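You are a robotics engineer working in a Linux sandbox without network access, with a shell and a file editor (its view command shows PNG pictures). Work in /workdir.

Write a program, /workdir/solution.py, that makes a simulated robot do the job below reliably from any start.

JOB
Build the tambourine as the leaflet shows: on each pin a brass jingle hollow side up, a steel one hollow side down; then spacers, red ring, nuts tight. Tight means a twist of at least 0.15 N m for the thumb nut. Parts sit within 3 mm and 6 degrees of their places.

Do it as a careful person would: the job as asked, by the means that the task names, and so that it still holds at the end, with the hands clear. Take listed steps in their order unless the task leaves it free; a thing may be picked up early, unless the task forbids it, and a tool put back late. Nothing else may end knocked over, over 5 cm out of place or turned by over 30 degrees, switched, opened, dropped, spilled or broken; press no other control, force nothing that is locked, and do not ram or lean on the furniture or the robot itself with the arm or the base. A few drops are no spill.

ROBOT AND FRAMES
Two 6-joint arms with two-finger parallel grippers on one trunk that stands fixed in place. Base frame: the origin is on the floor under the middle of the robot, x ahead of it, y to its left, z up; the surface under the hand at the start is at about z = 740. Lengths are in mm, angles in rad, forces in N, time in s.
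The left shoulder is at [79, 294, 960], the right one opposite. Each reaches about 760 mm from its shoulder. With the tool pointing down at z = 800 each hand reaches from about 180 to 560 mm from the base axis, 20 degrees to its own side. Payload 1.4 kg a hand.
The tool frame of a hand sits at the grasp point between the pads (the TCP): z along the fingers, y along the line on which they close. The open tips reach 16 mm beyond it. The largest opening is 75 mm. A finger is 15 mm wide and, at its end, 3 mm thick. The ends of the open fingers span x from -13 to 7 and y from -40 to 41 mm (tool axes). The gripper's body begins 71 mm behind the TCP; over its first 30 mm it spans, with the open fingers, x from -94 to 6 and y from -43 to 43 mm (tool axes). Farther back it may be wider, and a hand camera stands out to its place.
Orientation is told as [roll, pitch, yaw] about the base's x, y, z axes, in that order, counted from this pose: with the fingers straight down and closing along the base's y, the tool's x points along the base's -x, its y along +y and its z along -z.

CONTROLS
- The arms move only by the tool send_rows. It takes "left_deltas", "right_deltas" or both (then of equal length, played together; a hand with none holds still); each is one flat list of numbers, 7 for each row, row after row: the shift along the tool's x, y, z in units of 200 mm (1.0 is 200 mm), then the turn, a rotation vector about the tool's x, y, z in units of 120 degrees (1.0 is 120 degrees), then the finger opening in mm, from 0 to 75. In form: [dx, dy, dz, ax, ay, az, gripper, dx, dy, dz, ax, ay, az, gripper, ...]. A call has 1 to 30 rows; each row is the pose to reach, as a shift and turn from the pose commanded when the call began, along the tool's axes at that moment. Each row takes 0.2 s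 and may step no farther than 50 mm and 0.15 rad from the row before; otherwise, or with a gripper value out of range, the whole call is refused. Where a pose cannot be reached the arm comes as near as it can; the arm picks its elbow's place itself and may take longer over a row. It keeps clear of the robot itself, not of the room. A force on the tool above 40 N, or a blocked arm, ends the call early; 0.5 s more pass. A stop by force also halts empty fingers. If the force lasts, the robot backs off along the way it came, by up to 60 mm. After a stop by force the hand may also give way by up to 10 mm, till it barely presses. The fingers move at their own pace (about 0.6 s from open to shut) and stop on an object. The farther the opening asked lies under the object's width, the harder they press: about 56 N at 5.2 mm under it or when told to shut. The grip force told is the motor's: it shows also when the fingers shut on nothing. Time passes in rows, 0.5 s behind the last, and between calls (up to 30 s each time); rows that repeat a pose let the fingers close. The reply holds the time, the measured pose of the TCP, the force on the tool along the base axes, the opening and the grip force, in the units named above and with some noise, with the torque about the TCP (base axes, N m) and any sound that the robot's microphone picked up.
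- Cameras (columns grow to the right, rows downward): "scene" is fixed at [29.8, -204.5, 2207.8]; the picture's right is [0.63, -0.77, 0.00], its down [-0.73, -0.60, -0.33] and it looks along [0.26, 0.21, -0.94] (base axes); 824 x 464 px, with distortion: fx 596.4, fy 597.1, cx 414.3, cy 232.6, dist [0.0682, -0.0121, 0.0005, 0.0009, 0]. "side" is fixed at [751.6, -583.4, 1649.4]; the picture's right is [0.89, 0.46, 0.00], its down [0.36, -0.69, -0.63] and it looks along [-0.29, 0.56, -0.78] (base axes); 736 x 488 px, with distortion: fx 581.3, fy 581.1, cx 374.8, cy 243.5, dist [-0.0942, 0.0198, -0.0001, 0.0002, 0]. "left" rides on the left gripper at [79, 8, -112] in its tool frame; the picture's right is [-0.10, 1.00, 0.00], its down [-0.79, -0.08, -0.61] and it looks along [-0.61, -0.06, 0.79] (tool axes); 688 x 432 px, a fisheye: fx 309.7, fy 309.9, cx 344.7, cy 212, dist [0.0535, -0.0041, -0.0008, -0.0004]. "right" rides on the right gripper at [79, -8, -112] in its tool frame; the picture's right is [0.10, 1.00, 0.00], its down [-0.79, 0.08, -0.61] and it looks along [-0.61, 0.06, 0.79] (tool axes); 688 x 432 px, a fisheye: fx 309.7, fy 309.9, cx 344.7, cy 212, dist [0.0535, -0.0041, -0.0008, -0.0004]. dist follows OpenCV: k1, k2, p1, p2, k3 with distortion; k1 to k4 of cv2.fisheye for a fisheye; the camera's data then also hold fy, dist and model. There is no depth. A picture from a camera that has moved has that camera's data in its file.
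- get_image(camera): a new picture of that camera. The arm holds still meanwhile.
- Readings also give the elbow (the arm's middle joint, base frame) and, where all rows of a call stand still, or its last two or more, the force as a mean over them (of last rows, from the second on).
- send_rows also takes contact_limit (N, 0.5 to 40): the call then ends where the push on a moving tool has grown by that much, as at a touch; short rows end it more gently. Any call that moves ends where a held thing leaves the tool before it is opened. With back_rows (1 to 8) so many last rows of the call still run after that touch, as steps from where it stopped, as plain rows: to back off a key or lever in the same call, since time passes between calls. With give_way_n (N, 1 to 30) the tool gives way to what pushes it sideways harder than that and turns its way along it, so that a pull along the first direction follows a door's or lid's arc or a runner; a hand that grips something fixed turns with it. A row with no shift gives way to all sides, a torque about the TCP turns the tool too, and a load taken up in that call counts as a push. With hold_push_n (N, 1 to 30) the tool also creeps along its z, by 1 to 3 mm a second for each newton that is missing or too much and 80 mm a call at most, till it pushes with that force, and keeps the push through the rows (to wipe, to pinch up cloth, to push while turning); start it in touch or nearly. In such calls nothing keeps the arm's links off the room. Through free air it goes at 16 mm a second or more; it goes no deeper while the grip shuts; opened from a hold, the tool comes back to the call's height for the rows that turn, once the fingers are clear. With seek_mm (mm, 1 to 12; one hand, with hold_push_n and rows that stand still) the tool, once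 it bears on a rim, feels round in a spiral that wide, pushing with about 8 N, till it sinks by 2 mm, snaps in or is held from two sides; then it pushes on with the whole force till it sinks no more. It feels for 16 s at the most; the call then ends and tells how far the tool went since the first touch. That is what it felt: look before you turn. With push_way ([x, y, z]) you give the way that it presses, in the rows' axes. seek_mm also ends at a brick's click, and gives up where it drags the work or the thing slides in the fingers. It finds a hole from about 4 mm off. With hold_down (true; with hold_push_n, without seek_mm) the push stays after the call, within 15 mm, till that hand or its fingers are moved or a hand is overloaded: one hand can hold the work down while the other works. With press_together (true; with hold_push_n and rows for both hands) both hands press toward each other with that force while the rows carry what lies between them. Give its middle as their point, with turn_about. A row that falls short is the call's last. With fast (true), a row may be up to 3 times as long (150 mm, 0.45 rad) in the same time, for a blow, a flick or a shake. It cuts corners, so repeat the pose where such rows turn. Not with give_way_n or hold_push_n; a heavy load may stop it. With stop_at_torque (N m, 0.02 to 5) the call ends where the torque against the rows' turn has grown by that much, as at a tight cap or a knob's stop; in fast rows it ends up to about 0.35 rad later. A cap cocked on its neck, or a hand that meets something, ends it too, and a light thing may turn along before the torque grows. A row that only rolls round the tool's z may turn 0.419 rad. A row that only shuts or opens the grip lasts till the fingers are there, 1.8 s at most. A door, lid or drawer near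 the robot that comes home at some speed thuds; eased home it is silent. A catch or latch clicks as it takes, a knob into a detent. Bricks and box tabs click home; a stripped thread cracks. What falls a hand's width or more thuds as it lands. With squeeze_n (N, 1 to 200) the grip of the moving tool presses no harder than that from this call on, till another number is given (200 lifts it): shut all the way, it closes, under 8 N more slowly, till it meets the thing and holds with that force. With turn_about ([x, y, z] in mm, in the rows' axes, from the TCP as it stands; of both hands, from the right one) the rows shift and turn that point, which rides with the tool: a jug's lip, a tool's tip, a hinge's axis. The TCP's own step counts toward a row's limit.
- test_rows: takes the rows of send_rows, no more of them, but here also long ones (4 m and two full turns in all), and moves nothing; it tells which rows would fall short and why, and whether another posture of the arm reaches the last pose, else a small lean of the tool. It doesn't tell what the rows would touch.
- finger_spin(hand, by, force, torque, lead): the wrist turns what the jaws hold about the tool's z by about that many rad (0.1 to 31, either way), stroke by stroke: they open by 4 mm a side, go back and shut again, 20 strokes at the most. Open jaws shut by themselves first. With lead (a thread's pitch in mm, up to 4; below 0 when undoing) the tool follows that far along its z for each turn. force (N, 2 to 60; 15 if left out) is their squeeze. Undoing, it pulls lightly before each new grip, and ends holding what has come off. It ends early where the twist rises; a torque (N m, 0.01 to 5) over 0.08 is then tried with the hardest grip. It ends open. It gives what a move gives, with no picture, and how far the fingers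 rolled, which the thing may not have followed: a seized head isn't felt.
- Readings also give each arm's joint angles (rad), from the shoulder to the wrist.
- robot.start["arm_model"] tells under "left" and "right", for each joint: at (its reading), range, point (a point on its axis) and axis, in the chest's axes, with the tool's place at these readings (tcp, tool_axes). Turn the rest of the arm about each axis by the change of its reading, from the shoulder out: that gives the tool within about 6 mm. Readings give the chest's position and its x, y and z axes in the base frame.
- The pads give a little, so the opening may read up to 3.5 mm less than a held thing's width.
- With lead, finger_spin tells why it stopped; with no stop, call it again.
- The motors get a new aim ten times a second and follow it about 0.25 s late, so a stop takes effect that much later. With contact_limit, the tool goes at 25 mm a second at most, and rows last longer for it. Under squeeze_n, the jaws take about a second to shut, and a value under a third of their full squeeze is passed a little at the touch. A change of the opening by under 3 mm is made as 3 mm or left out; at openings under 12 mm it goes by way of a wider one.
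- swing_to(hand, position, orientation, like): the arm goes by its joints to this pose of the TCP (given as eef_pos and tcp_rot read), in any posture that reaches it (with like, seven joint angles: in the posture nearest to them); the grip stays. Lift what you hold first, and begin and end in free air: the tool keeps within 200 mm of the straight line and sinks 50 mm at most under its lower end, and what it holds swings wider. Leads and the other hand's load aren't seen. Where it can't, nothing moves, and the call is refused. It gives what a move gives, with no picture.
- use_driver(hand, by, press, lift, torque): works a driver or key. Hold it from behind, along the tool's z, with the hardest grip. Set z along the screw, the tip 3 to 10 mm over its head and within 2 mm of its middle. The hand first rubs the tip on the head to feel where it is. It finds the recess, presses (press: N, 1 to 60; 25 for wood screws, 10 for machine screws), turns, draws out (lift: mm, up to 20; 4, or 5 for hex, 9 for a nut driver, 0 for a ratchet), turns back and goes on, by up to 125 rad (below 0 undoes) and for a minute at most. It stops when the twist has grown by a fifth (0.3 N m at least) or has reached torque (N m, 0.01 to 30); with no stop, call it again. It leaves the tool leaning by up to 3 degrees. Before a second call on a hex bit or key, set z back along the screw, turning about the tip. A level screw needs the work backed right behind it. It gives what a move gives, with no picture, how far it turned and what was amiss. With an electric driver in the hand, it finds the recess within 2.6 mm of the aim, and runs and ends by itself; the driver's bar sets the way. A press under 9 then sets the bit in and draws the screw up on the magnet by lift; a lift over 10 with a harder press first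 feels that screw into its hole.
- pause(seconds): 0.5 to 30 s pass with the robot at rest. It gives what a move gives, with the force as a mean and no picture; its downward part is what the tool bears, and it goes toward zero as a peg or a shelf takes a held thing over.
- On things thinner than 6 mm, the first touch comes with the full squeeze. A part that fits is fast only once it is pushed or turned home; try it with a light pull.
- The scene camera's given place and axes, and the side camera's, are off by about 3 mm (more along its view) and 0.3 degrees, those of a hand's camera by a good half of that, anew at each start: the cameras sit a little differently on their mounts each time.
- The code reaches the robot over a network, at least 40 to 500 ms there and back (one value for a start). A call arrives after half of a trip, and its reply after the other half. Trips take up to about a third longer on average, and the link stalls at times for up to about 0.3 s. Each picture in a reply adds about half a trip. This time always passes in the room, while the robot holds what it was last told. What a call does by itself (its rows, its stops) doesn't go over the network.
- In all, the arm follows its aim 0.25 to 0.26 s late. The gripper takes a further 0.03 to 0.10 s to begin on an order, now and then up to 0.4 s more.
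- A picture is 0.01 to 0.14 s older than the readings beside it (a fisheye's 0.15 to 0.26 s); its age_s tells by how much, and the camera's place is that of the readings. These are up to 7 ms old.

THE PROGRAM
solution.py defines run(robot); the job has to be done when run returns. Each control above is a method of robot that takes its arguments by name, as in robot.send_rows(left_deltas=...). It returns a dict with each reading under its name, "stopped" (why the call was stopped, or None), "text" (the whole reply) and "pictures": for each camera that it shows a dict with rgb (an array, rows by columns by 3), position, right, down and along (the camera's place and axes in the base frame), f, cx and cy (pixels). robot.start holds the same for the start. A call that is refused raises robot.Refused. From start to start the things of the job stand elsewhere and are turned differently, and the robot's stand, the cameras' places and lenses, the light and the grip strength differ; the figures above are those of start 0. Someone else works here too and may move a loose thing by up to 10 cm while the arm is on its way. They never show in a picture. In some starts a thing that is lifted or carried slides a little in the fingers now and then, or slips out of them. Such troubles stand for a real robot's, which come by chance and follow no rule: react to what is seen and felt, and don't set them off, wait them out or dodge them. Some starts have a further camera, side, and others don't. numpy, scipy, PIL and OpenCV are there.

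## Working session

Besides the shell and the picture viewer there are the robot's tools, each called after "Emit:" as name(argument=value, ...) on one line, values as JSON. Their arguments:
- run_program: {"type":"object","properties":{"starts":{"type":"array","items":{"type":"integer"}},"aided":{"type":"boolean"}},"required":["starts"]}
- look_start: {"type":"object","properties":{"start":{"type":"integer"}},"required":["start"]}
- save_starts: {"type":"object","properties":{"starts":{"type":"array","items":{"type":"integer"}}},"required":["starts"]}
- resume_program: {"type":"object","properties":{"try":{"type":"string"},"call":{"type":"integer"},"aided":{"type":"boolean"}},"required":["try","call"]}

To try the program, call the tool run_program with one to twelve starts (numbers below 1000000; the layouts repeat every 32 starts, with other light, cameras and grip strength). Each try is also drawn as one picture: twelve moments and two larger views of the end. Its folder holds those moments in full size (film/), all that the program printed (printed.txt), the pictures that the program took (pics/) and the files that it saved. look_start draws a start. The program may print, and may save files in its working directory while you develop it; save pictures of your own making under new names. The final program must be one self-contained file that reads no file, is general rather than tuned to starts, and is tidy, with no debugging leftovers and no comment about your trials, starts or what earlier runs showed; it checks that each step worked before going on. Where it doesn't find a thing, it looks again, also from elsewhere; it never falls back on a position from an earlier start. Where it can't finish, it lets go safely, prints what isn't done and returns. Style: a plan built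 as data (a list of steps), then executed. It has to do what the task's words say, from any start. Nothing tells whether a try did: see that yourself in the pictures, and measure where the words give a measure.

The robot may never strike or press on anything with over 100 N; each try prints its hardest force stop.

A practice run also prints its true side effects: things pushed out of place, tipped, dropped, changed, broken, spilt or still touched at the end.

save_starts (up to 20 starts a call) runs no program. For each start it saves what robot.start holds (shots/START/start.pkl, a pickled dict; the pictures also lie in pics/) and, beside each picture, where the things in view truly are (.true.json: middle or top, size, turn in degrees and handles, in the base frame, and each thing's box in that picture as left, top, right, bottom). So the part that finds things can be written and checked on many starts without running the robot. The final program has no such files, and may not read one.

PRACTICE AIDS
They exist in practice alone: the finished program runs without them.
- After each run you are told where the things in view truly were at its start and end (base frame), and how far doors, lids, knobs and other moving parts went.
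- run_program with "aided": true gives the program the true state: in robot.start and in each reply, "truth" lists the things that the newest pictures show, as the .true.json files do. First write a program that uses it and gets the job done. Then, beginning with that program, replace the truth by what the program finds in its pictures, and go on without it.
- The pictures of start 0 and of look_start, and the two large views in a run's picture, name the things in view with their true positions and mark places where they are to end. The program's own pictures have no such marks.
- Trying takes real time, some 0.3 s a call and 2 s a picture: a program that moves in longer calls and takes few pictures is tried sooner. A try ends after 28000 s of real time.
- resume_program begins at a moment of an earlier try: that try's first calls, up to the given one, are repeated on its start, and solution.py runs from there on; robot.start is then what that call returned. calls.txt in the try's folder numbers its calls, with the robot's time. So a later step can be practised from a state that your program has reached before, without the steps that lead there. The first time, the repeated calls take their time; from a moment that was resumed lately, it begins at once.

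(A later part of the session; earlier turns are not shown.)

```bash
cd /workdir; wc -l src/*.py; cat src/10_geometry.py src/15_parts.py src/40_arm.py
```

```text
   116 src/10_geometry.py
    37 src/15_parts.py
    90 src/20_view.py
    85 src/25_spot.py
   332 src/30_fit.py
   124 src/35_fallen.py
   374 src/40_arm.py
   300 src/50_bench.py
   588 src/60_job.py
   265 src/70_rings.py
   137 src/80_nuts.py
   102 src/90_plan.py
  2550 total
import contextlib
import copy
import functools
import itertools
from collections import Counter, namedtuple

import cv2
import numpy as np
from scipy.optimize import least_squares
from scipy.spatial.transform import Rotation

# ---------------------------------------------------------------------------------------- geometry

UP = np.array([0.0, 0.0, 1.0])
FINGERS_DOWN = np.diag([-1.0, 1.0, -1.0])
norm = np.linalg.norm


class Trouble(Exception):
    """A step did not come out as it should."""


def turn(vector):
    """Rotation matrix of a rotation vector."""
    return cv2.Rodrigues(np.asarray(vector, float))[0]


def turn_of(matrix):
    """Rotation vector of a rotation matrix."""
    return Rotation.from_matrix(matrix).as_rotvec()


def attitude(heading, lean):
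    """Tool axes with the fingers leaning from straight down toward the heading."""
    return turn(heading * UP) @ turn([0, -lean, 0]) @ FINGERS_DOWN


def ray(angle):
    """Level unit vector(s) at the given angle(s)."""
    angle = np.asarray(angle, float)
    return np.stack([np.cos(angle), np.sin(angle), 0 * angle], -1)


def bearing(vector):
    return np.arctan2(vector[1], vector[0])


def wrap(angle, period=2 * np.pi):
    return (angle + period / 2) % period - period / 2


def at_height(point, z):
    return np.array([point[0], point[1], z], float)


def gap(a, b):
    """Level distance between two points."""
    return float(np.hypot(a[0] - b[0], a[1] - b[1]))


class Chain:
    """Kinematics of one arm, from the robot's own model of it."""

    USED = [0, 1, 3, 4, 5, 6]
    WEIGHT = np.array([1, 1, 1, 200, 200, 200.0])

    def __init__(self, model, chest):
        self.rest, self.range, points, axes = (
            np.array(model[key], float)[self.USED] for key in ("at", "range", "point", "axis"))
        self.points = points + chest
        self.axes = axes / norm(axes, axis=1)[:, None]
        self.tcp = np.array(model["tcp"]) + chest
        self.tool = Rotation.from_matrix(np.array(model["tool_axes"]).T).as_matrix()

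    def frames(self, q):
        """Tool position and axes, and each joint's point and axis."""
        R, t = np.eye(3), np.zeros(3)
        points, axes = np.empty((6, 3)), np.empty((6, 3))
        for i in range(6):
            points[i], axes[i] = R @ self.points[i] + t, R @ self.axes[i]
            R = R @ turn(self.axes[i] * (q[i] - self.rest[i]))
            t = points[i] - R @ self.points[i]
        return R @ self.tcp + t, R @ self.tool, points, axes

    def pose(self, q):
        return self.frames(q)[:2]

    def load(self, q):
        """Roughly the torque (N m) that the arm's own weight puts on each joint."""
        p, R, points, axes = self.frames(q)
        torque = np.zeros(6)
        for place, joints in ((points[2], 2), (points[3], 3), (p - 120 * R[:, 2], 6)):
            arms = place - points[:joints]
            torque[:joints] += (arms[:, 0] * axes[:joints, 1] - arms[:, 1] * axes[:joints, 0]) / 100
        return torque

    def jacobian(self, q, point=np.zeros(3)):
        """Position and axes at a point that rides with the tool, and their rates per joint."""
        p, R, points, axes = self.frames(q)
        p = p + R @ point
        return p, R, np.vstack([np.cross(axes, p - points).T, axes.T])

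    def solve(self, p, R, q, margin=0.0):
        """Joint angles near q for the pose, and the miss that is left (mm)."""
        q, last = np.array(q, float), np.inf
        for count in range(40):
            here, axes, rates = self.jacobian(q)
            error = np.r_[p - here, turn_of(R @ axes.T)] * self.WEIGHT
            miss = norm(error)
            if miss < 0.01 or (count > 8 and last - miss < 0.002 * miss):
                break
            rates = rates * self.WEIGHT[:, None]
            step = np.linalg.solve(rates.T @ rates + 25 * np.eye(6), rates.T @ error)
            step *= min(1, 0.5 / np.abs(step).max())
            q, last = np.clip(q + step, self.range[:, 0] + margin, self.range[:, 1] - margin), miss
        return q, miss


# ------------------------------------------------------------------------------- the parts (in mm)

TABLE = 740.0
WORKTOP = 165.0, 850.0, 720.0  # nearest and farthest x, and widest y, at which parts are looked for
MIDDLE = np.array([500.0, 50.0, TABLE])
BOARD, BOSS, PEG = 9.0, 18.0, 25.0  # heights of the board on which the jingles are kept, its bosses and pegs
CROSSING = 832.0  # height at which a hand passes over everything
NEAREST_WALL = 630.0  # the wall on the left is at least so far off
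RING_OUT, RING_IN, BOLT_CIRCLE = 98.0, 76.0, 87.0
BLACK_HEIGHT, RED_HEIGHT = 12.0, 10.0
BLACK_BEVEL, RED_BEVEL = 1.5, 2.3
STUD_RADIUS, STUD_TOP = 3.0, 47.0
PIN_RADIUS, PIN_TOP = 1.5, 34.7
POST_STEP = 2 * np.pi / 9
STUDS, PINS = (0, 3, 6), (1, 2, 4, 5, 7, 8)
RED_SEAT = 28.0
JINGLE_HEIGHT = 5.0

# A round part's origin is the middle of the wall that the fingers hold. Its wall is twice `half` high and
# the lower mouth of its hole lies `mouth` above the origin. The origin lies `stored` above the board or mat
# where the part is kept, `fallen` above the bare mat, and `seat` above the table in the tambourine. `tip` is
# the height of the post that it goes on; with its mouth `sink` lower than that, it is on the post.
Part = namedtuple("Part", "radius half mouth stored fallen seat tip sink")
PARTS = {
    "brass jingle": Part(22.5, 0.9, -4.4, 13.1, 4.1, 16.2, PIN_TOP, 4.5),
    "steel jingle": Part(22.5, 0.9, 3.1, 9.9, 0.9, 18.2, PIN_TOP, 3.5),
    "spacer": Part(8.0, 8.0, -8.0, 8.0, 8.0, 20.0, STUD_TOP, 4.5),
    "nut": Part(11.6, 5.0, -9.5, 9.5, 9.5, 47.5, STUD_TOP, 1.9),
}
NUT = PARTS["nut"]
NUT_STARTED = STUD_TOP - NUT.mouth - 3.3  # height of a nut that rests on the start of its thread
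# Height above the origin at which a part's hole shows, and the hole's radius.
EYES = {"brass jingle": (-3.7, 2.4), "steel jingle": (4.0, 2.4), "spacer": (7.8, 3.5), "nut": (5.6, 3.3)}
# The cylinders (radius, lowest and highest z) that make up a spacer and a nut.
BODIES = {"spacer": [(7.8, -7.8, 7.8)], "nut": [(11.4, -4.8, 4.8), (7.0, -9.5, 0.0)]}


# -------------------------------------------------------------------------------------------- arms

SHOULDER, WRIST, FINE = np.array([0, 1, 0, 0, 0, 0]), np.array([0, 0, 0, 0, 1, 1]), [1, 4, 5]
TRUNK = np.array([142, 426, 860])  # the corner of the beam that carries the shoulders
# A landmark's name, the joints' readings, the camera's place and axes as they were reckoned, and the pose seen.
Sighting = namedtuple("Sighting", "name q p R pose")


class Arm:
    """One arm. Poses are true ones: the joints' readings are put right by what the camera has shown."""

    FRICTION = np.array([0.009, 0.022, 0.013, 0.012, 0.013, 0.011])
    FLEX = np.array([0, 0.9, 1.8, 10.5, 8, 0]) / 1000
    ZERO_SPREAD = np.array([0.008, 0.008, 0.008, 0.07, 0.07, 0.07])
    RUN_UP = np.array([0.020, 0.050, 0.040, 0.040, 0.030, 0.030])
    STIFFNESS = np.array([80, 80, 80, 10, 10, 10]) * 1000.0  # N mm for each radian short of the aim

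    def __init__(self, robot, side):
        start = robot.start
        self.robot, self.side = robot, side
        self.chain = Chain(start["arm_model"][side], np.array(start["chest position"]))
        self.shoulder = self.chain.points[0]
        self.zero, self.flex, self.offset = -self.FLEX * self.chain.load(self.chain.rest), self.FLEX, np.zeros(3)
        self.take(start)
        self.aim, self.grip, self.adrift = self.q.copy(), 75.0, True
        view, (p, R) = View(start["pictures"][side]), self.chain.pose(self.q)
        self.told_mount = self.mount = R.T @ (view.p - p), R.T @ view.R
        self.lags, self.sightings, self.wall = [], [], NEAREST_WALL
        self.held, self.midlines = None, []  # what the hand holds, and how far aside its camera has shown such parts
        self.rises = []  # how much higher its camera has shown parts than the fingertips' touch suggested
        self.goal, self.shunned = None, []  # the last pose that it went for, and those at which it had no luck
        self.lens = view
        view.p, view.R = self.mount
        for body in gripper_bodies(45):
            view.cover(view.free, body, 5)

    def take(self, reply):
        """Note a reply's readings. The tool's place is read more finely than the joints, and refines them."""
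        q = np.array(reply[self.side + "_joint angles"])[Chain.USED]
        p, _, rates = self.chain.jacobian(q)
        rates = rates[:3]
        self.q = q + rates.T @ np.linalg.solve(rates @ rates.T + 1e3 * np.eye(3), reply[self.side + "_eef_pos"] - p)
        self.opening = reply[self.side + "_opening"]
        self.force, self.torque = (np.array(reply[self.side + key]) for key in ("_force", "_torque"))
        CLOCK[0] = reply["clock"]  # DEV
        return reply

    def true(self, q):
        """The joints' true angles at these readings: their zeros are off, and they bend under the arm's weight."""
        return q + self.zero + self.flex * self.chain.load(q)

    def pose(self, q=None):
        p, R = self.chain.pose(self.true(self.q if q is None else q))
        return p + self.offset, R

    def skeleton(self, q):
        """The tool's true position and axes, and the joints' true places."""
        p, R, joints, _ = self.chain.frames(self.true(q))
        return p + self.offset, R, joints + self.offset

    def rates(self, q, local=np.zeros(3)):
        """How far a point of the tool moves for each radian of each joint."""
        return self.chain.jacobian(self.true(q), local)[2][:3]

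    def point(self, local, q=None):
        p, R = self.pose(q)
        return p + local @ R.T

    def arc(self, q, by, local=np.zeros(3)):
        """Joint angles at which the shoulder alone has raised a point of the tool by so much."""
        return q + SHOULDER * by / self.rates(q, local)[2, 1]

    def facing(self, heading):
        """An easy posture with the arm pointing this way and the fingers down."""
        more = wrap(heading - bearing(self.chain.points[3] - self.shoulder)) * self.chain.axes[0, 2]
        return np.array([self.chain.rest[0] + more, 0.4, 1.65, 1.09, np.pi / 2, 0])

    def joints_for(self, p, R, near=None, margin=0.03):
        """Readings at which the tool truly has this pose, or None if it is out of reach."""
        near = self.facing(bearing(p - self.shoulder)) if near is None else near
        true, miss = self.chain.solve(p - self.offset, R, self.true(near), -0.2)
        q = 2 * true - self.true(true)
        q += true - self.true(q)
        inside = (q > self.chain.range[:, 0] + margin).all() and (q < self.chain.range[:, 1] - margin).all()
        return q if miss < 0.5 and inside else None

    def at_ease(self, p, R, margin, outward=22.0):
        """Readings for a pose from which the hand can also go straight up and a little outward, or None."""
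        q = self.joints_for(p, R, margin=margin)
        beyond = p + 25 * UP + outward * ray(bearing(p - self.shoulder))
        return q if q is not None and self.joints_for(beyond, R, q) is not None else None

    def within_reach(self, p, R):
        """This place of the tool, drawn in a little if the arm cannot stretch so far."""
        outward = ray(bearing(p - self.shoulder))
        short = next((short for short in range(16) if self.joints_for(p + (3 - short) * outward, R) is not None), 0)
        return p - short * outward

    def lag(self, q, way):
        """How far each joint stays behind its aim after turning this way; with no way, its sag."""
        sides = []
        for sign in (1, -1):
            total, weight = 0.03 * sign * self.FRICTION, np.full(6, 0.03)
            for age, (where, ways, lag) in enumerate(self.lags[::-1]):
                share = (ways == sign) * 0.95 ** age * (np.exp(-norm(where[1:5] - q[1:5]) / 0.12) + 0.02)
                total, weight = total + share * lag, weight + share
            sides.append(total / weight)
        return np.where(way > 0, sides[0], np.where(way < 0, sides[1], (sides[0] + sides[1]) / 2))

    def play(self, aims, grip=None, **options):
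        """Send joint aims as rows. Steps too long for one row are split."""
        self.grip = self.grip if grip is None else float(np.clip(grip, 0, 75))
        low, high = self.chain.range.T
        rows, last = [], self.aim
        for aim in np.clip(aims, low + 0.003, high - 0.003):
            (p0, R0), (p1, R1) = self.chain.pose(last), self.chain.pose(aim)
            parts = int(max(norm(p1 - p0) / 46, norm(turn_of(R0.T @ R1)) / 0.143) / (2.8 if "fast" in options else 1)) + 1
            rows += [last + (aim - last) * k / parts for k in range(1, parts + 1)]
            last = aim
        while rows:
            count = len(rows) if len(rows) <= 30 else min(30, len(rows) - 16)
            (p0, R0), deltas = self.chain.pose(self.aim), []
            for aim in rows[:count]:
                p, R = self.chain.pose(aim)
                deltas += [*(R0.T @ (p - p0) / 200), *(turn_of(R0.T @ R) / np.radians(120)), self.grip]
            reply = self.take(self.robot.send_rows(**{self.side + "_deltas": [float(d) for d in deltas]}, **options))
            self.aim, rows = aim, rows[count:]
            if reply["stopped"] or "out of reach" in reply["text"]:
                self.aim, self.adrift = self.q.copy(), True
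                say("ADRIFT", self.side, reply["stopped"], repr(reply["text"][-300:]))  # DEV
                if "left the tool" in (reply["stopped"] or ""):
                    self.held = None
                if reply["stopped"] and "torque grew" not in reply["stopped"]:
                    raise Trouble(f"the {self.side} hand stopped: {reply['stopped']}")
                break
        return reply

    def anchor(self):
        """In free air, make the commanded pose known again after a call that left it unknown."""
        if self.adrift:
            self.aim = self.q.copy()
            p, R = self.chain.pose(self.aim)
            with contextlib.suppress(self.robot.Refused):
                self.take(self.robot.swing_to(
                    hand=self.side, position=p.tolist(), like=np.insert(self.aim, 2, 0).tolist(),
                    orientation=Rotation.from_matrix(R @ FINGERS_DOWN).as_euler("xyz").tolist()))
                self.adrift = False

    def follow(self, path, grip=None, settle=4, press=0.0, **options):
        """Run along joint waypoints, leading each joint by its friction and by what it takes to press down (N).

        After `settle` more rows the leads are eased off.
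        """
        path = np.array([self.q, *path])
        steps, goal = np.diff(path, axis=0), path[-1]
        forth, back, sag = (self.lag(goal, np.full(6, way)) for way in (1, -1, 0))
        way, aims = np.zeros(6), []
        for index, step in enumerate(steps):
            ahead = path[min(index + 3, len(steps))] - path[index]
            way = np.where((np.abs(ahead) > 0.002) & (ahead * step > 0), np.sign(step), way)
            aims.append(path[index + 1] + np.where(way > 0, forth, np.where(way < 0, back, sag))
                        - press * self.rates(path[index + 1])[2] / self.STIFFNESS)
        self.way, self.lead = way, aims[-1]
        return self.play(aims + ([aims[-1]] * settle + [goal + sag] if settle else []), grip, **options)

    def line(self, p, R, step, start=None):
        """Joint waypoints along the straight line to a pose."""
        q = self.q if start is None else start
        p0, R0 = self.pose(q)
        swing = turn_of(R0.T @ R)
        count = int(max(norm(p - p0) / step, norm(swing) / 0.12)) + 1
        path = []
        for k in range(1, count + 1):
            q = self.joints_for(p0 + (p - p0) * k / count, R0 @ turn(swing * k / count), q, 0)
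            if q is None:
                raise Trouble(f"the {self.side} hand cannot reach {np.round(p)}")
            path.append(q)
        return path

    def upward(self, q, by, step=35.0):
        """Joint waypoints straight up; where the arm is at its stretch, the shoulder alone lifts the hand."""
        count, path = int(by / step) + 1, []
        for _ in range(count):
            p, R = self.pose(q)
            straight = self.joints_for(p + by / count * UP, R, q)
            if straight is None or norm(straight - q) > 0.4:
                straight = self.arc(q, by / count)
            q = straight
            path.append(q)
        return path

    def move(self, p, R, step=35.0, **options):
        """Go straight to a pose."""
        return self.follow(self.line(p, R, step), **options)

    def rise(self, by, step=35.0, **options):
        return self.follow(self.upward(self.q, by, step), **{"settle": 0, **options})

    def circle(self, centre, by, shift, step=0.13):
        """Joint waypoints that turn the hand clockwise about an upright axis while that shifts, as far as they can."""
        (p, R), count, path = self.pose(), int(abs(by) / step) + 1, [self.q]
        for k in range(1, count + 1):
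            swing = turn(-by * k / count * UP)
            q = self.joints_for(centre + swing @ (p - centre) + shift * k / count, swing @ R, path[-1], 0.05)
            if q is None:
                break
            path.append(q)
        return path[1:]

    def route(self, goal):
        """Joint waypoints that rise clear of the parts, cross over and come down on the goal."""
        if self.adrift:
            if self.pose()[0][2] < CROSSING - 30:
                self.rise(CROSSING - 20 - self.pose()[0][2])
            self.anchor()
        (p0, R0), (p1, R1) = self.pose(), self.pose(goal)
        if gap(p0, p1) < 30 and norm(turn_of(R0.T @ R1)) < 0.3 and p0[2] > p1[2] - 10:
            return [self.q + (goal - self.q) * k / 2 for k in (1, 2)]
        up = self.upward(self.q, CROSSING - p0[2], 40) if p0[2] < CROSSING - 10 else [self.q]
        down = self.upward(goal, CROSSING - p1[2], 30)[::-1] if p1[2] < CROSSING - 10 else []
        start, end = up[-1], (down + [goal])[0]
        count = int(max(norm(p1 - p0) / 40, np.abs(end - start).max() / 0.125)) + 1
        across = [start + (end - start) * k / count for k in range(1, count)]
        heights = np.linspace(self.pose(start)[0][2], self.pose(end)[0][2], count + 1)[1:]
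        across = [self.arc(q, z - self.pose(q)[0][2]) for q, z in zip(across, heights)]
        return up + across + down + [goal]

    def reach(self, p, R):
        self.goal, goal = (p, R), self.joints_for(p, R)
        if goal is None:
            raise Trouble(f"the {self.side} hand cannot reach {np.round(p)}")
        return goal

    def travel(self, p, R, **options):
        """Go to a pose over the top of everything."""
        return self.follow(self.route(self.reach(p, R)), **options)

    def approach(self, p, R, drop=25.0, learn=True, **options):
        """Come down on a pose slowly, every joint after a run-up of its own, so that its lag is known."""
        goal = self.reach(p, R)
        rates = self.rates(goal)
        back = self.upward(goal, drop)[-1] - goal
        signs = np.where(np.abs(back) > self.RUN_UP / 2, np.sign(back), 0)
        ways = [np.where(signs, signs, way) for way in itertools.product((1, -1), repeat=6)]
        back = min((way * np.clip(np.abs(back), self.RUN_UP, 1.5 * self.RUN_UP) for way in ways),
                   key=lambda back: norm(rates @ back - drop * UP))
        reply = self.follow(self.route(goal + back) + [goal + back * k / 7 for k in range(7, -1, -1)], **options)
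        say("  approach", self.side, (self.q - goal) * 1000, self.pose()[0] - p)  # DEV
        miss = self.pose()[0] - p
        if len(self.lags) > 3 and not self.adrift and (miss[2] > 9 or norm(miss[:2]) > 14):
            raise Trouble(f"the {self.side} hand is held up on its way to {np.round(p)}")
        if learn and not self.adrift and (miss[2] < 6 or len(self.lags) < 4):
            self.lags = self.lags[-40:] + [(goal, self.way, self.lead - self.q)]
        return reply

    def swing_onto(self, local, target, joints=FINE):
        """Joint angles that bring points of the tool nearest to their targets by these joints alone."""
        q, points = self.q.copy(), np.atleast_2d(local)
        weight = np.tile([1, 1, 0.3], len(points))
        for _ in range(4):
            rates = np.vstack([self.rates(q, point)[:, joints] for point in points])
            q[joints] += np.linalg.lstsq(rates * weight[:, None], (target - self.point(local, q)).ravel() * weight,
                                         rcond=None)[0]
        return q

    def shift(self, change, rows=1, hold=4, relax=True):
        """Turn some joints by so much and leave the others at rest in the middle of their friction."""
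        rest = self.q + self.lag(self.q, 0 * change)
        rest = np.clip(self.aim, rest - 0.4 * self.FRICTION, rest + 0.4 * self.FRICTION)
        led = np.where(change, self.q + self.lag(self.q, np.sign(change)), rest)
        aims = [led + change * k / rows for k in range(1, rows + 1)] + [led + change] * hold
        return self.play(aims + [np.where(change, self.q + change + self.lag(self.q, 0 * change), rest)] * relax)

    def line_up(self, local, target):
        """Turn the wrist till the shoulder's arc leads points of the tool through their targets."""
        for slack in (0.3, 0.45, 0.6, 0.8):
            change = (self.swing_onto(local, target) - self.q) * WRIST
            rates = np.array([self.rates(self.q, point) for point in np.atleast_2d(local)])
            misses = rates @ change
            if norm(misses - rates[..., 1] * misses[:, 2].mean() / rates[:, 2, 1].mean(), axis=1).max() < slack:
                break
            change *= np.abs(change) * norm(rates, axis=1).max(0) > 0.2
            before = self.q  # DEV
            self.shift(change)
            say("      nudge", change[4:] * 1000, (self.q - before) * 1000)  # DEV

    def dip(self, local, height, relax=False, step=6.0):
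        """Bring a point of the tool to this height by the shoulder alone; what stops it is pressed lightly."""
        by = height - self.point(local)[2]
        return self.shift(self.arc(self.q, by, local) - self.q, int(abs(by) / step) + 1, 2, relax)

    def set_grip(self, opening, rows=5, **options):
        return self.play([self.aim] * rows, opening, **options)

    def look(self):
        """A picture from the hand, with the camera's true place and the gripper blanked out."""
        reply = self.robot.get_image(camera=self.side)
        view = View(reply["pictures"][self.side])
        view.truth, view.told = reply.get("truth"), (view.p, view.R)  # DEV
        view.q = self.q
        view.tool = p, R = self.pose()
        view.p, view.R = p + R @ self.mount[0], R @ self.mount[1]
        for body in gripper_bodies(self.opening):
            view.cover(view.free, body @ R.T + p, 5)
        return view

    def would_see(self, points, p, R):
        """Which of the points the camera shows past the gripper with the tool at this pose."""
        return sample(self.lens.free, self.lens.pixels((points - p) @ R)[None])[0] > 0.5

    def crowding(self, q, opening, obstacles):
        """How deep (mm) the hand would come into the room's bounds or into upright cylinders (x, y, radius, top)."""
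        p, R, joints = self.skeleton(q)
        half, wide = opening / 2, max(opening / 2 + 25, 45)
        side = [(7, half, 17), (-5, half + 3, 17), (7, half + 7, 0), (-20, half + 7, 0), (7, half + 14, -25),
                (-41, half + 14, -25), (8, wide, -63), (-94, wide, -63), (93, 22, -103)]
        body = np.vstack([side, np.multiply(side, [1, -1, 1])]) @ R.T + p
        points = np.vstack([body, joints[5], p + R @ self.mount[0], joints[3] + [45, 45, 0], joints[4] + [35, 35, 0]])
        x, y, z = points.T
        from_trunk = norm(np.clip(np.abs(points[:20]) - TRUNK, 0, None), axis=1)
        depth = [TABLE + 5 - z[[8, 17]], TABLE - 2 - z, 2 * (np.r_[([30] * 8 + [18]) * 2, 88, 56] - from_trunk),
                 2 * (y - self.wall + 18), 0.2 * (x - 725 - 0.5 * (z - TABLE))]
        for ox, oy, radius, top in obstacles:
            depth.append(np.minimum(radius + 7 - np.hypot(x - ox, y - oy), top + 5 - z))
        return sum(max(0.0, part.max()) for part in depth)

    def shuns(self, p, R):
        """A cost for poses like those at which the hand has had no luck."""
        return sum(15 * max(0.0, 1 - norm(turn_of(R.T @ axes)) / 0.7)
                   for place, axes in self.shunned if gap(p, place) < 50)

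    def calibrate(self, landmarks):
        """Fit the arm's zeros, bending and place and the camera's mount to the sightings of flat-lying rings.

        landmarks maps a name to (Pose, spread of its place in mm). However far the wrist's zeros are off, the
        fingertips are read about right in an easy posture. Gives the refined poses and each sighting's misfit.
        """
        names = [name for name in landmarks if any(name == sighting.name for sighting in self.sightings)]
        slack = np.diag([0.0015, 0.0015, 0.004, 0.8, 0.8, 0.4]) ** 2
        whiten = [np.linalg.cholesky(np.linalg.inv(np.linalg.inv(pose.weight + 1e-4 * np.eye(6)) + slack)).T
                  for *_, pose in self.sightings]
        easy = self.facing(-0.2 * np.sign(self.shoulder[1]))
        easy_load, *loads = (self.chain.load(q) for q in [easy] + [sighting.q for sighting in self.sightings])
        spread = np.r_[self.ZERO_SPREAD, 0.35 * self.FLEX, [1.6] * 3, [0.003] * 3, 5, 5, 4,
                       np.ravel([[landmarks[name][1]] * 2 + [0.1] for name in names])]

        def unpack(x):
            v = x * spread
            flex = self.FLEX + v[6:12]
            zero = v[:6] - 0.5 * flex * easy_load
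            offset = v[18:21] + self.chain.pose(easy)[0] - self.chain.pose(easy + zero + flex * easy_load)[0]
            mount = self.told_mount[0] + v[12:15], turn(v[15:18]) @ self.told_mount[1]
            places = {n: Pose(landmarks[n][0].t + [*m[:2], 0], turn(m[2] * UP) @ landmarks[n][0].R)
                      for n, m in zip(names, v[21:].reshape(-1, 3))}
            return zero, flex, offset, mount, places

        def misses(x):
            zero, flex, offset, mount, places = unpack(x)
            out = []
            for (name, q, eye, axes, pose), white, load in zip(self.sightings, whiten, loads):
                p, R = self.chain.pose(q + zero + flex * load)
                into = axes @ (R @ mount[1]).T
                t = eye + into @ (places[name].t - p - offset - R @ mount[0])
                out.append(white @ np.r_[turn_of(into @ places[name].R @ pose.R.T), t - pose.t])
            return np.reshape(out, (-1, 6))

        x, weights = np.zeros(len(spread)), 1.0
        for _ in range(2):
            x = least_squares(lambda x: np.r_[x, (weights * misses(x)).ravel()], x, max_nfev=6).x
            weights = (1 + (misses(x) / 2.5) ** 2) ** -0.5
        self.zero, self.flex, self.offset, self.mount, places = unpack(x)
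        return places, norm(misses(x), axis=1)
```

```bash
cd /workdir; cat src/50_bench.py
```

```text
# ------------------------------------------------------------------ knowing where everything lies

SURE = {"pin ring": 0.45, "red ring": 0.4, "brass jingle": 0.4, "steel jingle": 0.55, "spacer": 0.55, "nut": 0.62}
ROUGH = [0.06, 0.06, 0.06, 20, 20, 20]


def level(pose):
    """The pose of a ring laid flat on the table."""
    return Pose(at_height(pose.t, TABLE), turn(pose.yaw * UP))


def turned_like(pose, yaw, period):
    """The pose turned about its axis by whole periods to come nearest to this yaw."""
    pose.R = pose.R @ turn((yaw + wrap(pose.yaw - yaw, period) - pose.yaw) * UP)
    return pose


def support(pose, votes):
    """The weight of the votes (yaw, weight) that have a ring's studs or wide holes where this pose has them."""
    return sum(weight for yaw, weight in votes if abs(wrap(yaw - pose.yaw, 3 * POST_STEP)) < POST_STEP / 2)


def voted(pose, votes):
    return max((Pose(pose.t, pose.R @ turn(k * POST_STEP * UP)) for k in (0, 1, -1)),
               key=lambda trial: support(trial, votes))


def bare_mat(view):
    """Where on a grid over the top the picture shows bare mat from well above, and the grid's points."""
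    mat, free, points = plan_view(view, view.colours["mat"], np.array([400, 200]), TABLE + 2, 680, 4.0)
    return (mat * free > 0.4) & (norm(points - view.p, axis=2) < 1.8 * (view.p[2] - TABLE)), points


class Bench:
    """The two arms and what their cameras and the fixed ones know of the work top."""

    def __init__(self, robot):
        self.robot = robot
        self.left, self.right = self.arms = Arm(robot, "left"), Arm(robot, "right")
        self.cameras = [name for name in ("scene", "side") if name in robot.start["pictures"]]
        self.loose = {kind: [] for kind in LOOKS}
        self.mirages = {kind: [] for kind in LOOKS}  # where a thing seemed to lie, but a closer look found none
        self.astray = Counter()  # parts that have been taken from where they were kept, and are not placed yet
        self.lost_at = MIDDLE  # where the hand was when a part last went astray
        self.bosses = []  # those on the board from which the jingle has been taken
        self.views, self.landmarks = [], {}
        self.ring, self.ring_lost, self.capped = None, False, False
        self.fitted = [[] for _ in range(9)]

    def park(self, arm):
        side = np.sign(arm.shoulder[1])
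        place = np.array([210, 420 * side, 960])
        if norm(arm.pose()[0] - place) > 40:
            arm.travel(place, attitude(0.5 * side, 0), settle=0)

    def make_room_for(self, arm):
        self.park(self.left if arm is self.right else self.right)

    def note(self, view, centre=MIDDLE, reach=750.0, kinds=LOOKS):
        """Add the loose things that a picture shows to those known, but for kinds of which one may have fallen."""
        for kind in (kind for kind in kinds if not self.astray[kind]):
            for place, _ in spot(view, kind, centre, reach, SURE[kind]):
                built_in = self.ring and "ring" not in kind and abs(gap(place, self.ring.t) - BOLT_CIRCLE) < 18
                if not built_in:
                    self.forget(kind, place)
                    self.loose[kind].append(place)
        self.views = self.views[-5:] + [view]
        mat, points = bare_mat(view)
        self.left.wall = points[0, mat.sum(0) > 25, 1].max(initial=self.left.wall)

    def forget(self, kind, place):
        apart = 150 if "ring" in kind else 30
        self.loose[kind] = [known for known in self.loose[kind] if gap(known, place) > apart]

    def overview(self):
        """Look over the whole top with the fixed cameras, the arms out of their way."""
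        for arm in self.arms:
            self.park(arm)
        self.loose, self.views = {kind: self.loose[kind] if self.astray[kind] else [] for kind in LOOKS}, []
        for camera in self.cameras[::-1]:
            reply = self.robot.get_image(camera=camera)
            view = View(reply["pictures"][camera])
            for arm in self.arms:
                p, R, joints = arm.skeleton(arm.q)
                hand = p - 90 * R[:, 2]
                for a, b, size in ((*joints[1:3], 45), (*joints[2:4], 45), (joints[3], hand, 70),
                                   (hand, p, 55), (hand, hand - 70 * R[:, 0], 70), (hand, p + R @ arm.mount[0], 35)):
                    corners = size * np.array(list(itertools.product((1, -1), repeat=3)))
                    view.cover(view.free, np.vstack([a + corners, b + corners]), 1)
            self.note(view)
        say("overview", {k: np.round(v)[:, :2].tolist() for k, v in self.loose.items() if v})  # DEV

    def look_down(self, arm, place, height=930.0):
        """A picture of a place from high up, from as near as the hand can come."""
        way = place - arm.shoulder
        self.make_room_for(arm)
        for radius in np.arange(min(norm(way[:2]) + 10, 560), 150, -30):
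            for lean in (0, 0.2, 0.4):
                p, R = at_height(arm.shoulder + radius * ray(bearing(way)), height), attitude(bearing(way), lean)
                q = arm.joints_for(p, R, margin=0.08)
                if q is not None and arm.crowding(q, 75, []) < 3:
                    arm.travel(p, R)
                    return arm.look()
        raise Trouble(f"the {arm.side} hand cannot look at {np.round(place)}")

    def sweep(self, arm, enough):
        """Search the arm's side of the top with its own camera till enough is found."""
        side = np.sign(arm.shoulder[1])
        for x, y in ((300, 300), (330, 80), (310, 520), (520, 450), (560, 250), (500, 50)):
            if enough():
                return
            place = np.array([x, y * side, TABLE])
            self.note(self.look_down(arm, place), place, 260.0)

    def find(self, arm, kind):
        """The nearest loose thing of a kind; if none is known it is looked for."""
        def likely():
            return [place for place in self.loose[kind] if all(gap(place, one) > 25 for one in self.mirages[kind])]

        if not likely():
            self.overview()
            self.sweep(arm, likely)
        if not self.loose[kind]:
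            raise Trouble(f"no loose {kind} is to be seen")
        return min(likely() or self.loose[kind], key=lambda place: gap(place, arm.shoulder))

    def obstacles(self, around, skip=None, floor=TABLE):
        """Upright cylinders (x, y, radius, top) for what rises above the floor near a place, but the thing at `skip`."""
        def other(place, apart):
            return skip is None or gap(place, skip) > apart

        def wall(centre, top):
            return [(point, 12, top) for point in centre + BOLT_CIRCLE * ray(np.arange(28) * np.pi / 14)]

        found = [(place, radius, top) for place in self.bosses + self.loose["brass jingle"] + self.loose["steel jingle"]
                 for radius, top in ((38, BOARD), (18, BOSS), (2, PEG))]
        for kind, part in PARTS.items():
            found += [(place, part.radius, BOARD * ("jingle" in kind) + part.stored + part.half)
                      for place in self.loose[kind]]
        for place in self.loose["red ring"]:
            found += wall(place, RED_HEIGHT) if other(place, 30) else []
        if self.ring and other(self.ring.t, 5):
            found += wall(self.ring.t, RED_SEAT + RED_HEIGHT if self.capped else BLACK_HEIGHT)
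            for index, kinds in enumerate(self.fitted):
                post = self.ring.post(index, 0)
                found.append((post, 5, STUD_TOP if index in STUDS else PIN_TOP))
                found += [(post, PARTS[kind].radius, PARTS[kind].seat + PARTS[kind].half) for kind in kinds]
        return [(*place[:2], radius, TABLE + top) for place, radius, top in found
                if gap(place, around) < 200 and TABLE + top > floor + 1 and other(place, 12)]

    def room(self, ignore=()):
        """Grid points of the top and the width of bare mat round each; the discs in `ignore` count as bare."""
        bare = 0
        for view in self.views:
            mat, points = bare_mat(view)
            bare = bare | mat
        bare = cv2.medianBlur(bare.astype(np.uint8), 3)
        for x, y, radius, _ in self.obstacles(np.array([350, 150])) + self.obstacles(np.array([350, 400])):
            bare[np.hypot(points[..., 0] - x, points[..., 1] - y) < radius] = 0
        for place, radius in ignore:
            bare[norm(points[..., :2] - place[:2], axis=2) < radius] = 1
        return points, 4 * cv2.distanceTransform(bare, cv2.DIST_L2, 5)

    def ring_model(self):
        """Outline, colour test and marks by which the tambourine shows at this stage."""
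        bare = 23.0 if any(self.fitted[index] for index in PINS) else 14.0
        posts = [index for index in (STUDS if self.capped else range(9)) if "nut" not in self.fitted[index]]
        hidden = [(BOLT_CIRCLE * ray(index * POST_STEP) + (PARTS[kind].seat + PARTS[kind].half) * UP,
                   PARTS[kind].radius + 3) for index in range(9) for kind in self.fitted[index]]
        if self.capped:
            top = RED_SEAT + RED_HEIGHT
            return (ring_outline(RED_SEAT, top, RED_BEVEL, [disc for disc in hidden if disc[0][2] > top]), red_edge,
                    lambda view, pose: post_marks(view, pose, posts) + hole_marks(view, pose, PINS, top))
        return ring_outline(hidden=hidden), black_edge, lambda view, pose: post_marks(view, pose, posts, bare)

    def seated_marks(self, view, weight):
        """The middles of the topmost parts on the posts, as marks for the fit."""
        marks = []
        for index, kinds in enumerate(self.fitted):
            for kind in kinds[-1:]:
                seat = BOLT_CIRCLE * ray(index * POST_STEP) + PARTS[kind].seat * UP
                seen = see_part(view, kind, Pose(self.ring.place(seat)), [0.01, 0.01, 0.01, 3, 3, 0.5], (6, 4, 3, 2))
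                if seen.share > 0.6 and seen.count > 20:
                    marks.append(([seat] * 2, [view.pixels(seen.t)] * 2, np.eye(2), [weight] * 2))
        return marks

    @staticmethod
    def turn_to_pins(view, pose):
        return turn_to_holes(view, pose, RED_SEAT + RED_HEIGHT, PINS)

    def see_ring(self, view, covered=False):
        """The tambourine's pose in a hand's picture, or None unless it shows about where it was."""
        outline, test, marks = self.ring_model()
        fixed = [] if self.capped else self.seated_marks(view, 2.0 if covered else 1.2)
        spread = np.array([0.003, 0.003, 0.03, 5, 5, 3.5 if covered or self.capped else 2.2])
        start = adjust(view, *join(*fixed), self.ring, self.ring, spread, 1.5)[0] if len(fixed) > 1 else None
        if self.capped:
            start = self.turn_to_pins(view, fit(view, outline, test, self.ring, spread, (20, 12, 6, 3)))
        pose = fit(view, outline, test, start if self.capped else self.ring, spread,
                   (6 if start else 9, 5, 3, 2, 2), start, marks, fixed)
        found = len(marks(view, pose)) + len(fixed)
        say("    ring", round(pose.share, 2), pose.count, found, pose.t - self.ring.t, turn_of(pose.R @ self.ring.R.T) * 57.3)  # DEV
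        if pose.share + 0.03 * found < 0.58 or pose.count + 5 * len(fixed) < (20 if found else 45):
            return None
        self.ring = level(pose)
        return pose

    def lose_ring(self):
        self.ring_lost = True
        raise Trouble("the tambourine is not where it was")

    def sight(self, view, kind, near, spread):
        """A ring's pose in a hand's picture, wherever it lies near a place, and how sure its turn is."""
        built, nuts = kind == "pin ring", [index for index in STUDS if "nut" in self.fitted[index]]
        outline, test, marks = self.ring_model() if built else (RED_OUTLINE, red_edge, hole_marks)
        for place, _ in spot(view, "red ring" if built and self.capped else kind, near, 140.0, 0.12)[:2]:
            pose = fit(view, ring_outline() if built and not self.capped else outline, test, Pose(place), spread,
                       (22, 14, 8, 4, 3))
            if built and nuts:
                pose, sure = turn_to_nuts(view, pose, nuts, self.ring.yaw)
                pose = self.turn_to_pins(view, pose)
            elif built:
                pose, sure = turn_to_posts(view, pose, STUDS if self.capped else range(9),
                                           23.0 if any(self.fitted) else 14.0)
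                pose, sure = turned_like(pose, self.ring.yaw if self.ring else 0, 3 * POST_STEP), sure / 14
            else:
                pose, sure = turn_to_wide_holes(view, pose)
            pose = fit(view, outline, test, pose, spread, (3, 2, 2), extra=marks)
            say("  sight", kind, round(pose.share, 2), pose.count, round(sure, 1), pose.t, turn_of(pose.R)[:2] * 57.3, round(np.degrees(pose.yaw), 1))  # DEV
            if pose.share > 0.55 and pose.count > 45:
                return pose, sure
        return None, 0.0

    def viewpoints(self, arm, centre):
        """Varied poses from which the hand's camera sees much of a ring."""
        rim = centre + BOLT_CIRCLE * ray(np.arange(18) * np.pi / 9)
        facing, poses = bearing(centre - arm.shoulder), []
        for turned, lean, height in ((0, 0, 880), (1.1, 0, 825), (-1.1, 0, 825), (0, 0.55, 830), (0.6, 0.3, 860),
                                     (-0.6, 0.3, 860), (0, 0, 820)):
            options = []
            for back, more in itertools.product(range(-60, 300, 30), (0, 0.2, 0.4)):
                R = attitude(facing + turned, lean + more)
                p = at_height(centre - back * ray(facing) + 30 * ray(facing + turned), height)
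                q = arm.joints_for(p, R, margin=0.12)
                if q is not None and arm.crowding(q, 75, []) < 3:
                    options.append((arm.would_see(rim, p, R).sum() - gap(p, centre) / 40 - 5 * more, back, more, p, R))
            if options and max(options)[0] > 4:
                poses.append(max(options)[3:])
        return poses

    def sightings(self, arm, kind, place):
        """Look at a ring from one side after another; gives each picture, the pose in it, and how sure its turn is."""
        self.make_room_for(arm)
        for p, R in self.viewpoints(arm, place):
            if arm.joints_for(p, R) is not None:
                arm.approach(p, R, grip=75)
                view = arm.look()
                seen, sure = self.sight(view, kind, place, ROUGH)
                if sure > 0.6:
                    yield view, seen, sure

    def study(self, arm, count, spread):
        """Look at the pin ring from several sides, which gives both its pose and the arm's true geometry."""
        place = self.ring.t if self.ring else self.find(arm, "pin ring")
        name, pose, votes = len(self.landmarks), None, []
        for view, seen, sure in self.sightings(arm, "pin ring", place):
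            self.landmarks.setdefault(name, (Pose(place, level(seen).R), spread))
            votes.append((seen.yaw, sure))
            seen = turned_like(seen, self.landmarks[name][0].yaw, POST_STEP)
            arm.sightings.append(Sighting(name, view.q, view.p, view.R, seen))
            places, misfits = arm.calibrate(self.landmarks)
            pose = places[name]
            say("   misfits", misfits, pose.t - place)  # DEV
            if misfits.max() > 16 or gap(pose.t, place) > 10 + 3 * spread:
                del arm.sightings[-len(votes):]
                arm.calibrate(self.landmarks)
                votes = []
                break
            if len(votes) == count:
                break
        if len(votes) < 2:
            self.loose["pin ring"] = []
            raise Trouble("the pin ring is not where it was seen")
        say("studied", arm.side, pose.t, np.degrees(pose.yaw), arm.zero * 1000, arm.offset)  # DEV
        return voted(pose, votes)

    def locate(self, arm, kind, place):
        """A ring's pose from the hand's pictures, as many as it takes to be sure of its turn."""
        votes = []
        for _, seen, sure in self.sightings(arm, kind, place):
            votes.append((seen.yaw, sure))
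            pose = voted(level(seen), votes)
            if support(pose, votes) > 1.2 + 0.5 * sum(sure for _, sure in votes):
                break
        if not votes:
            self.loose[kind] = []
            raise Trouble(f"the {kind} is not where it was seen")
        return pose
```

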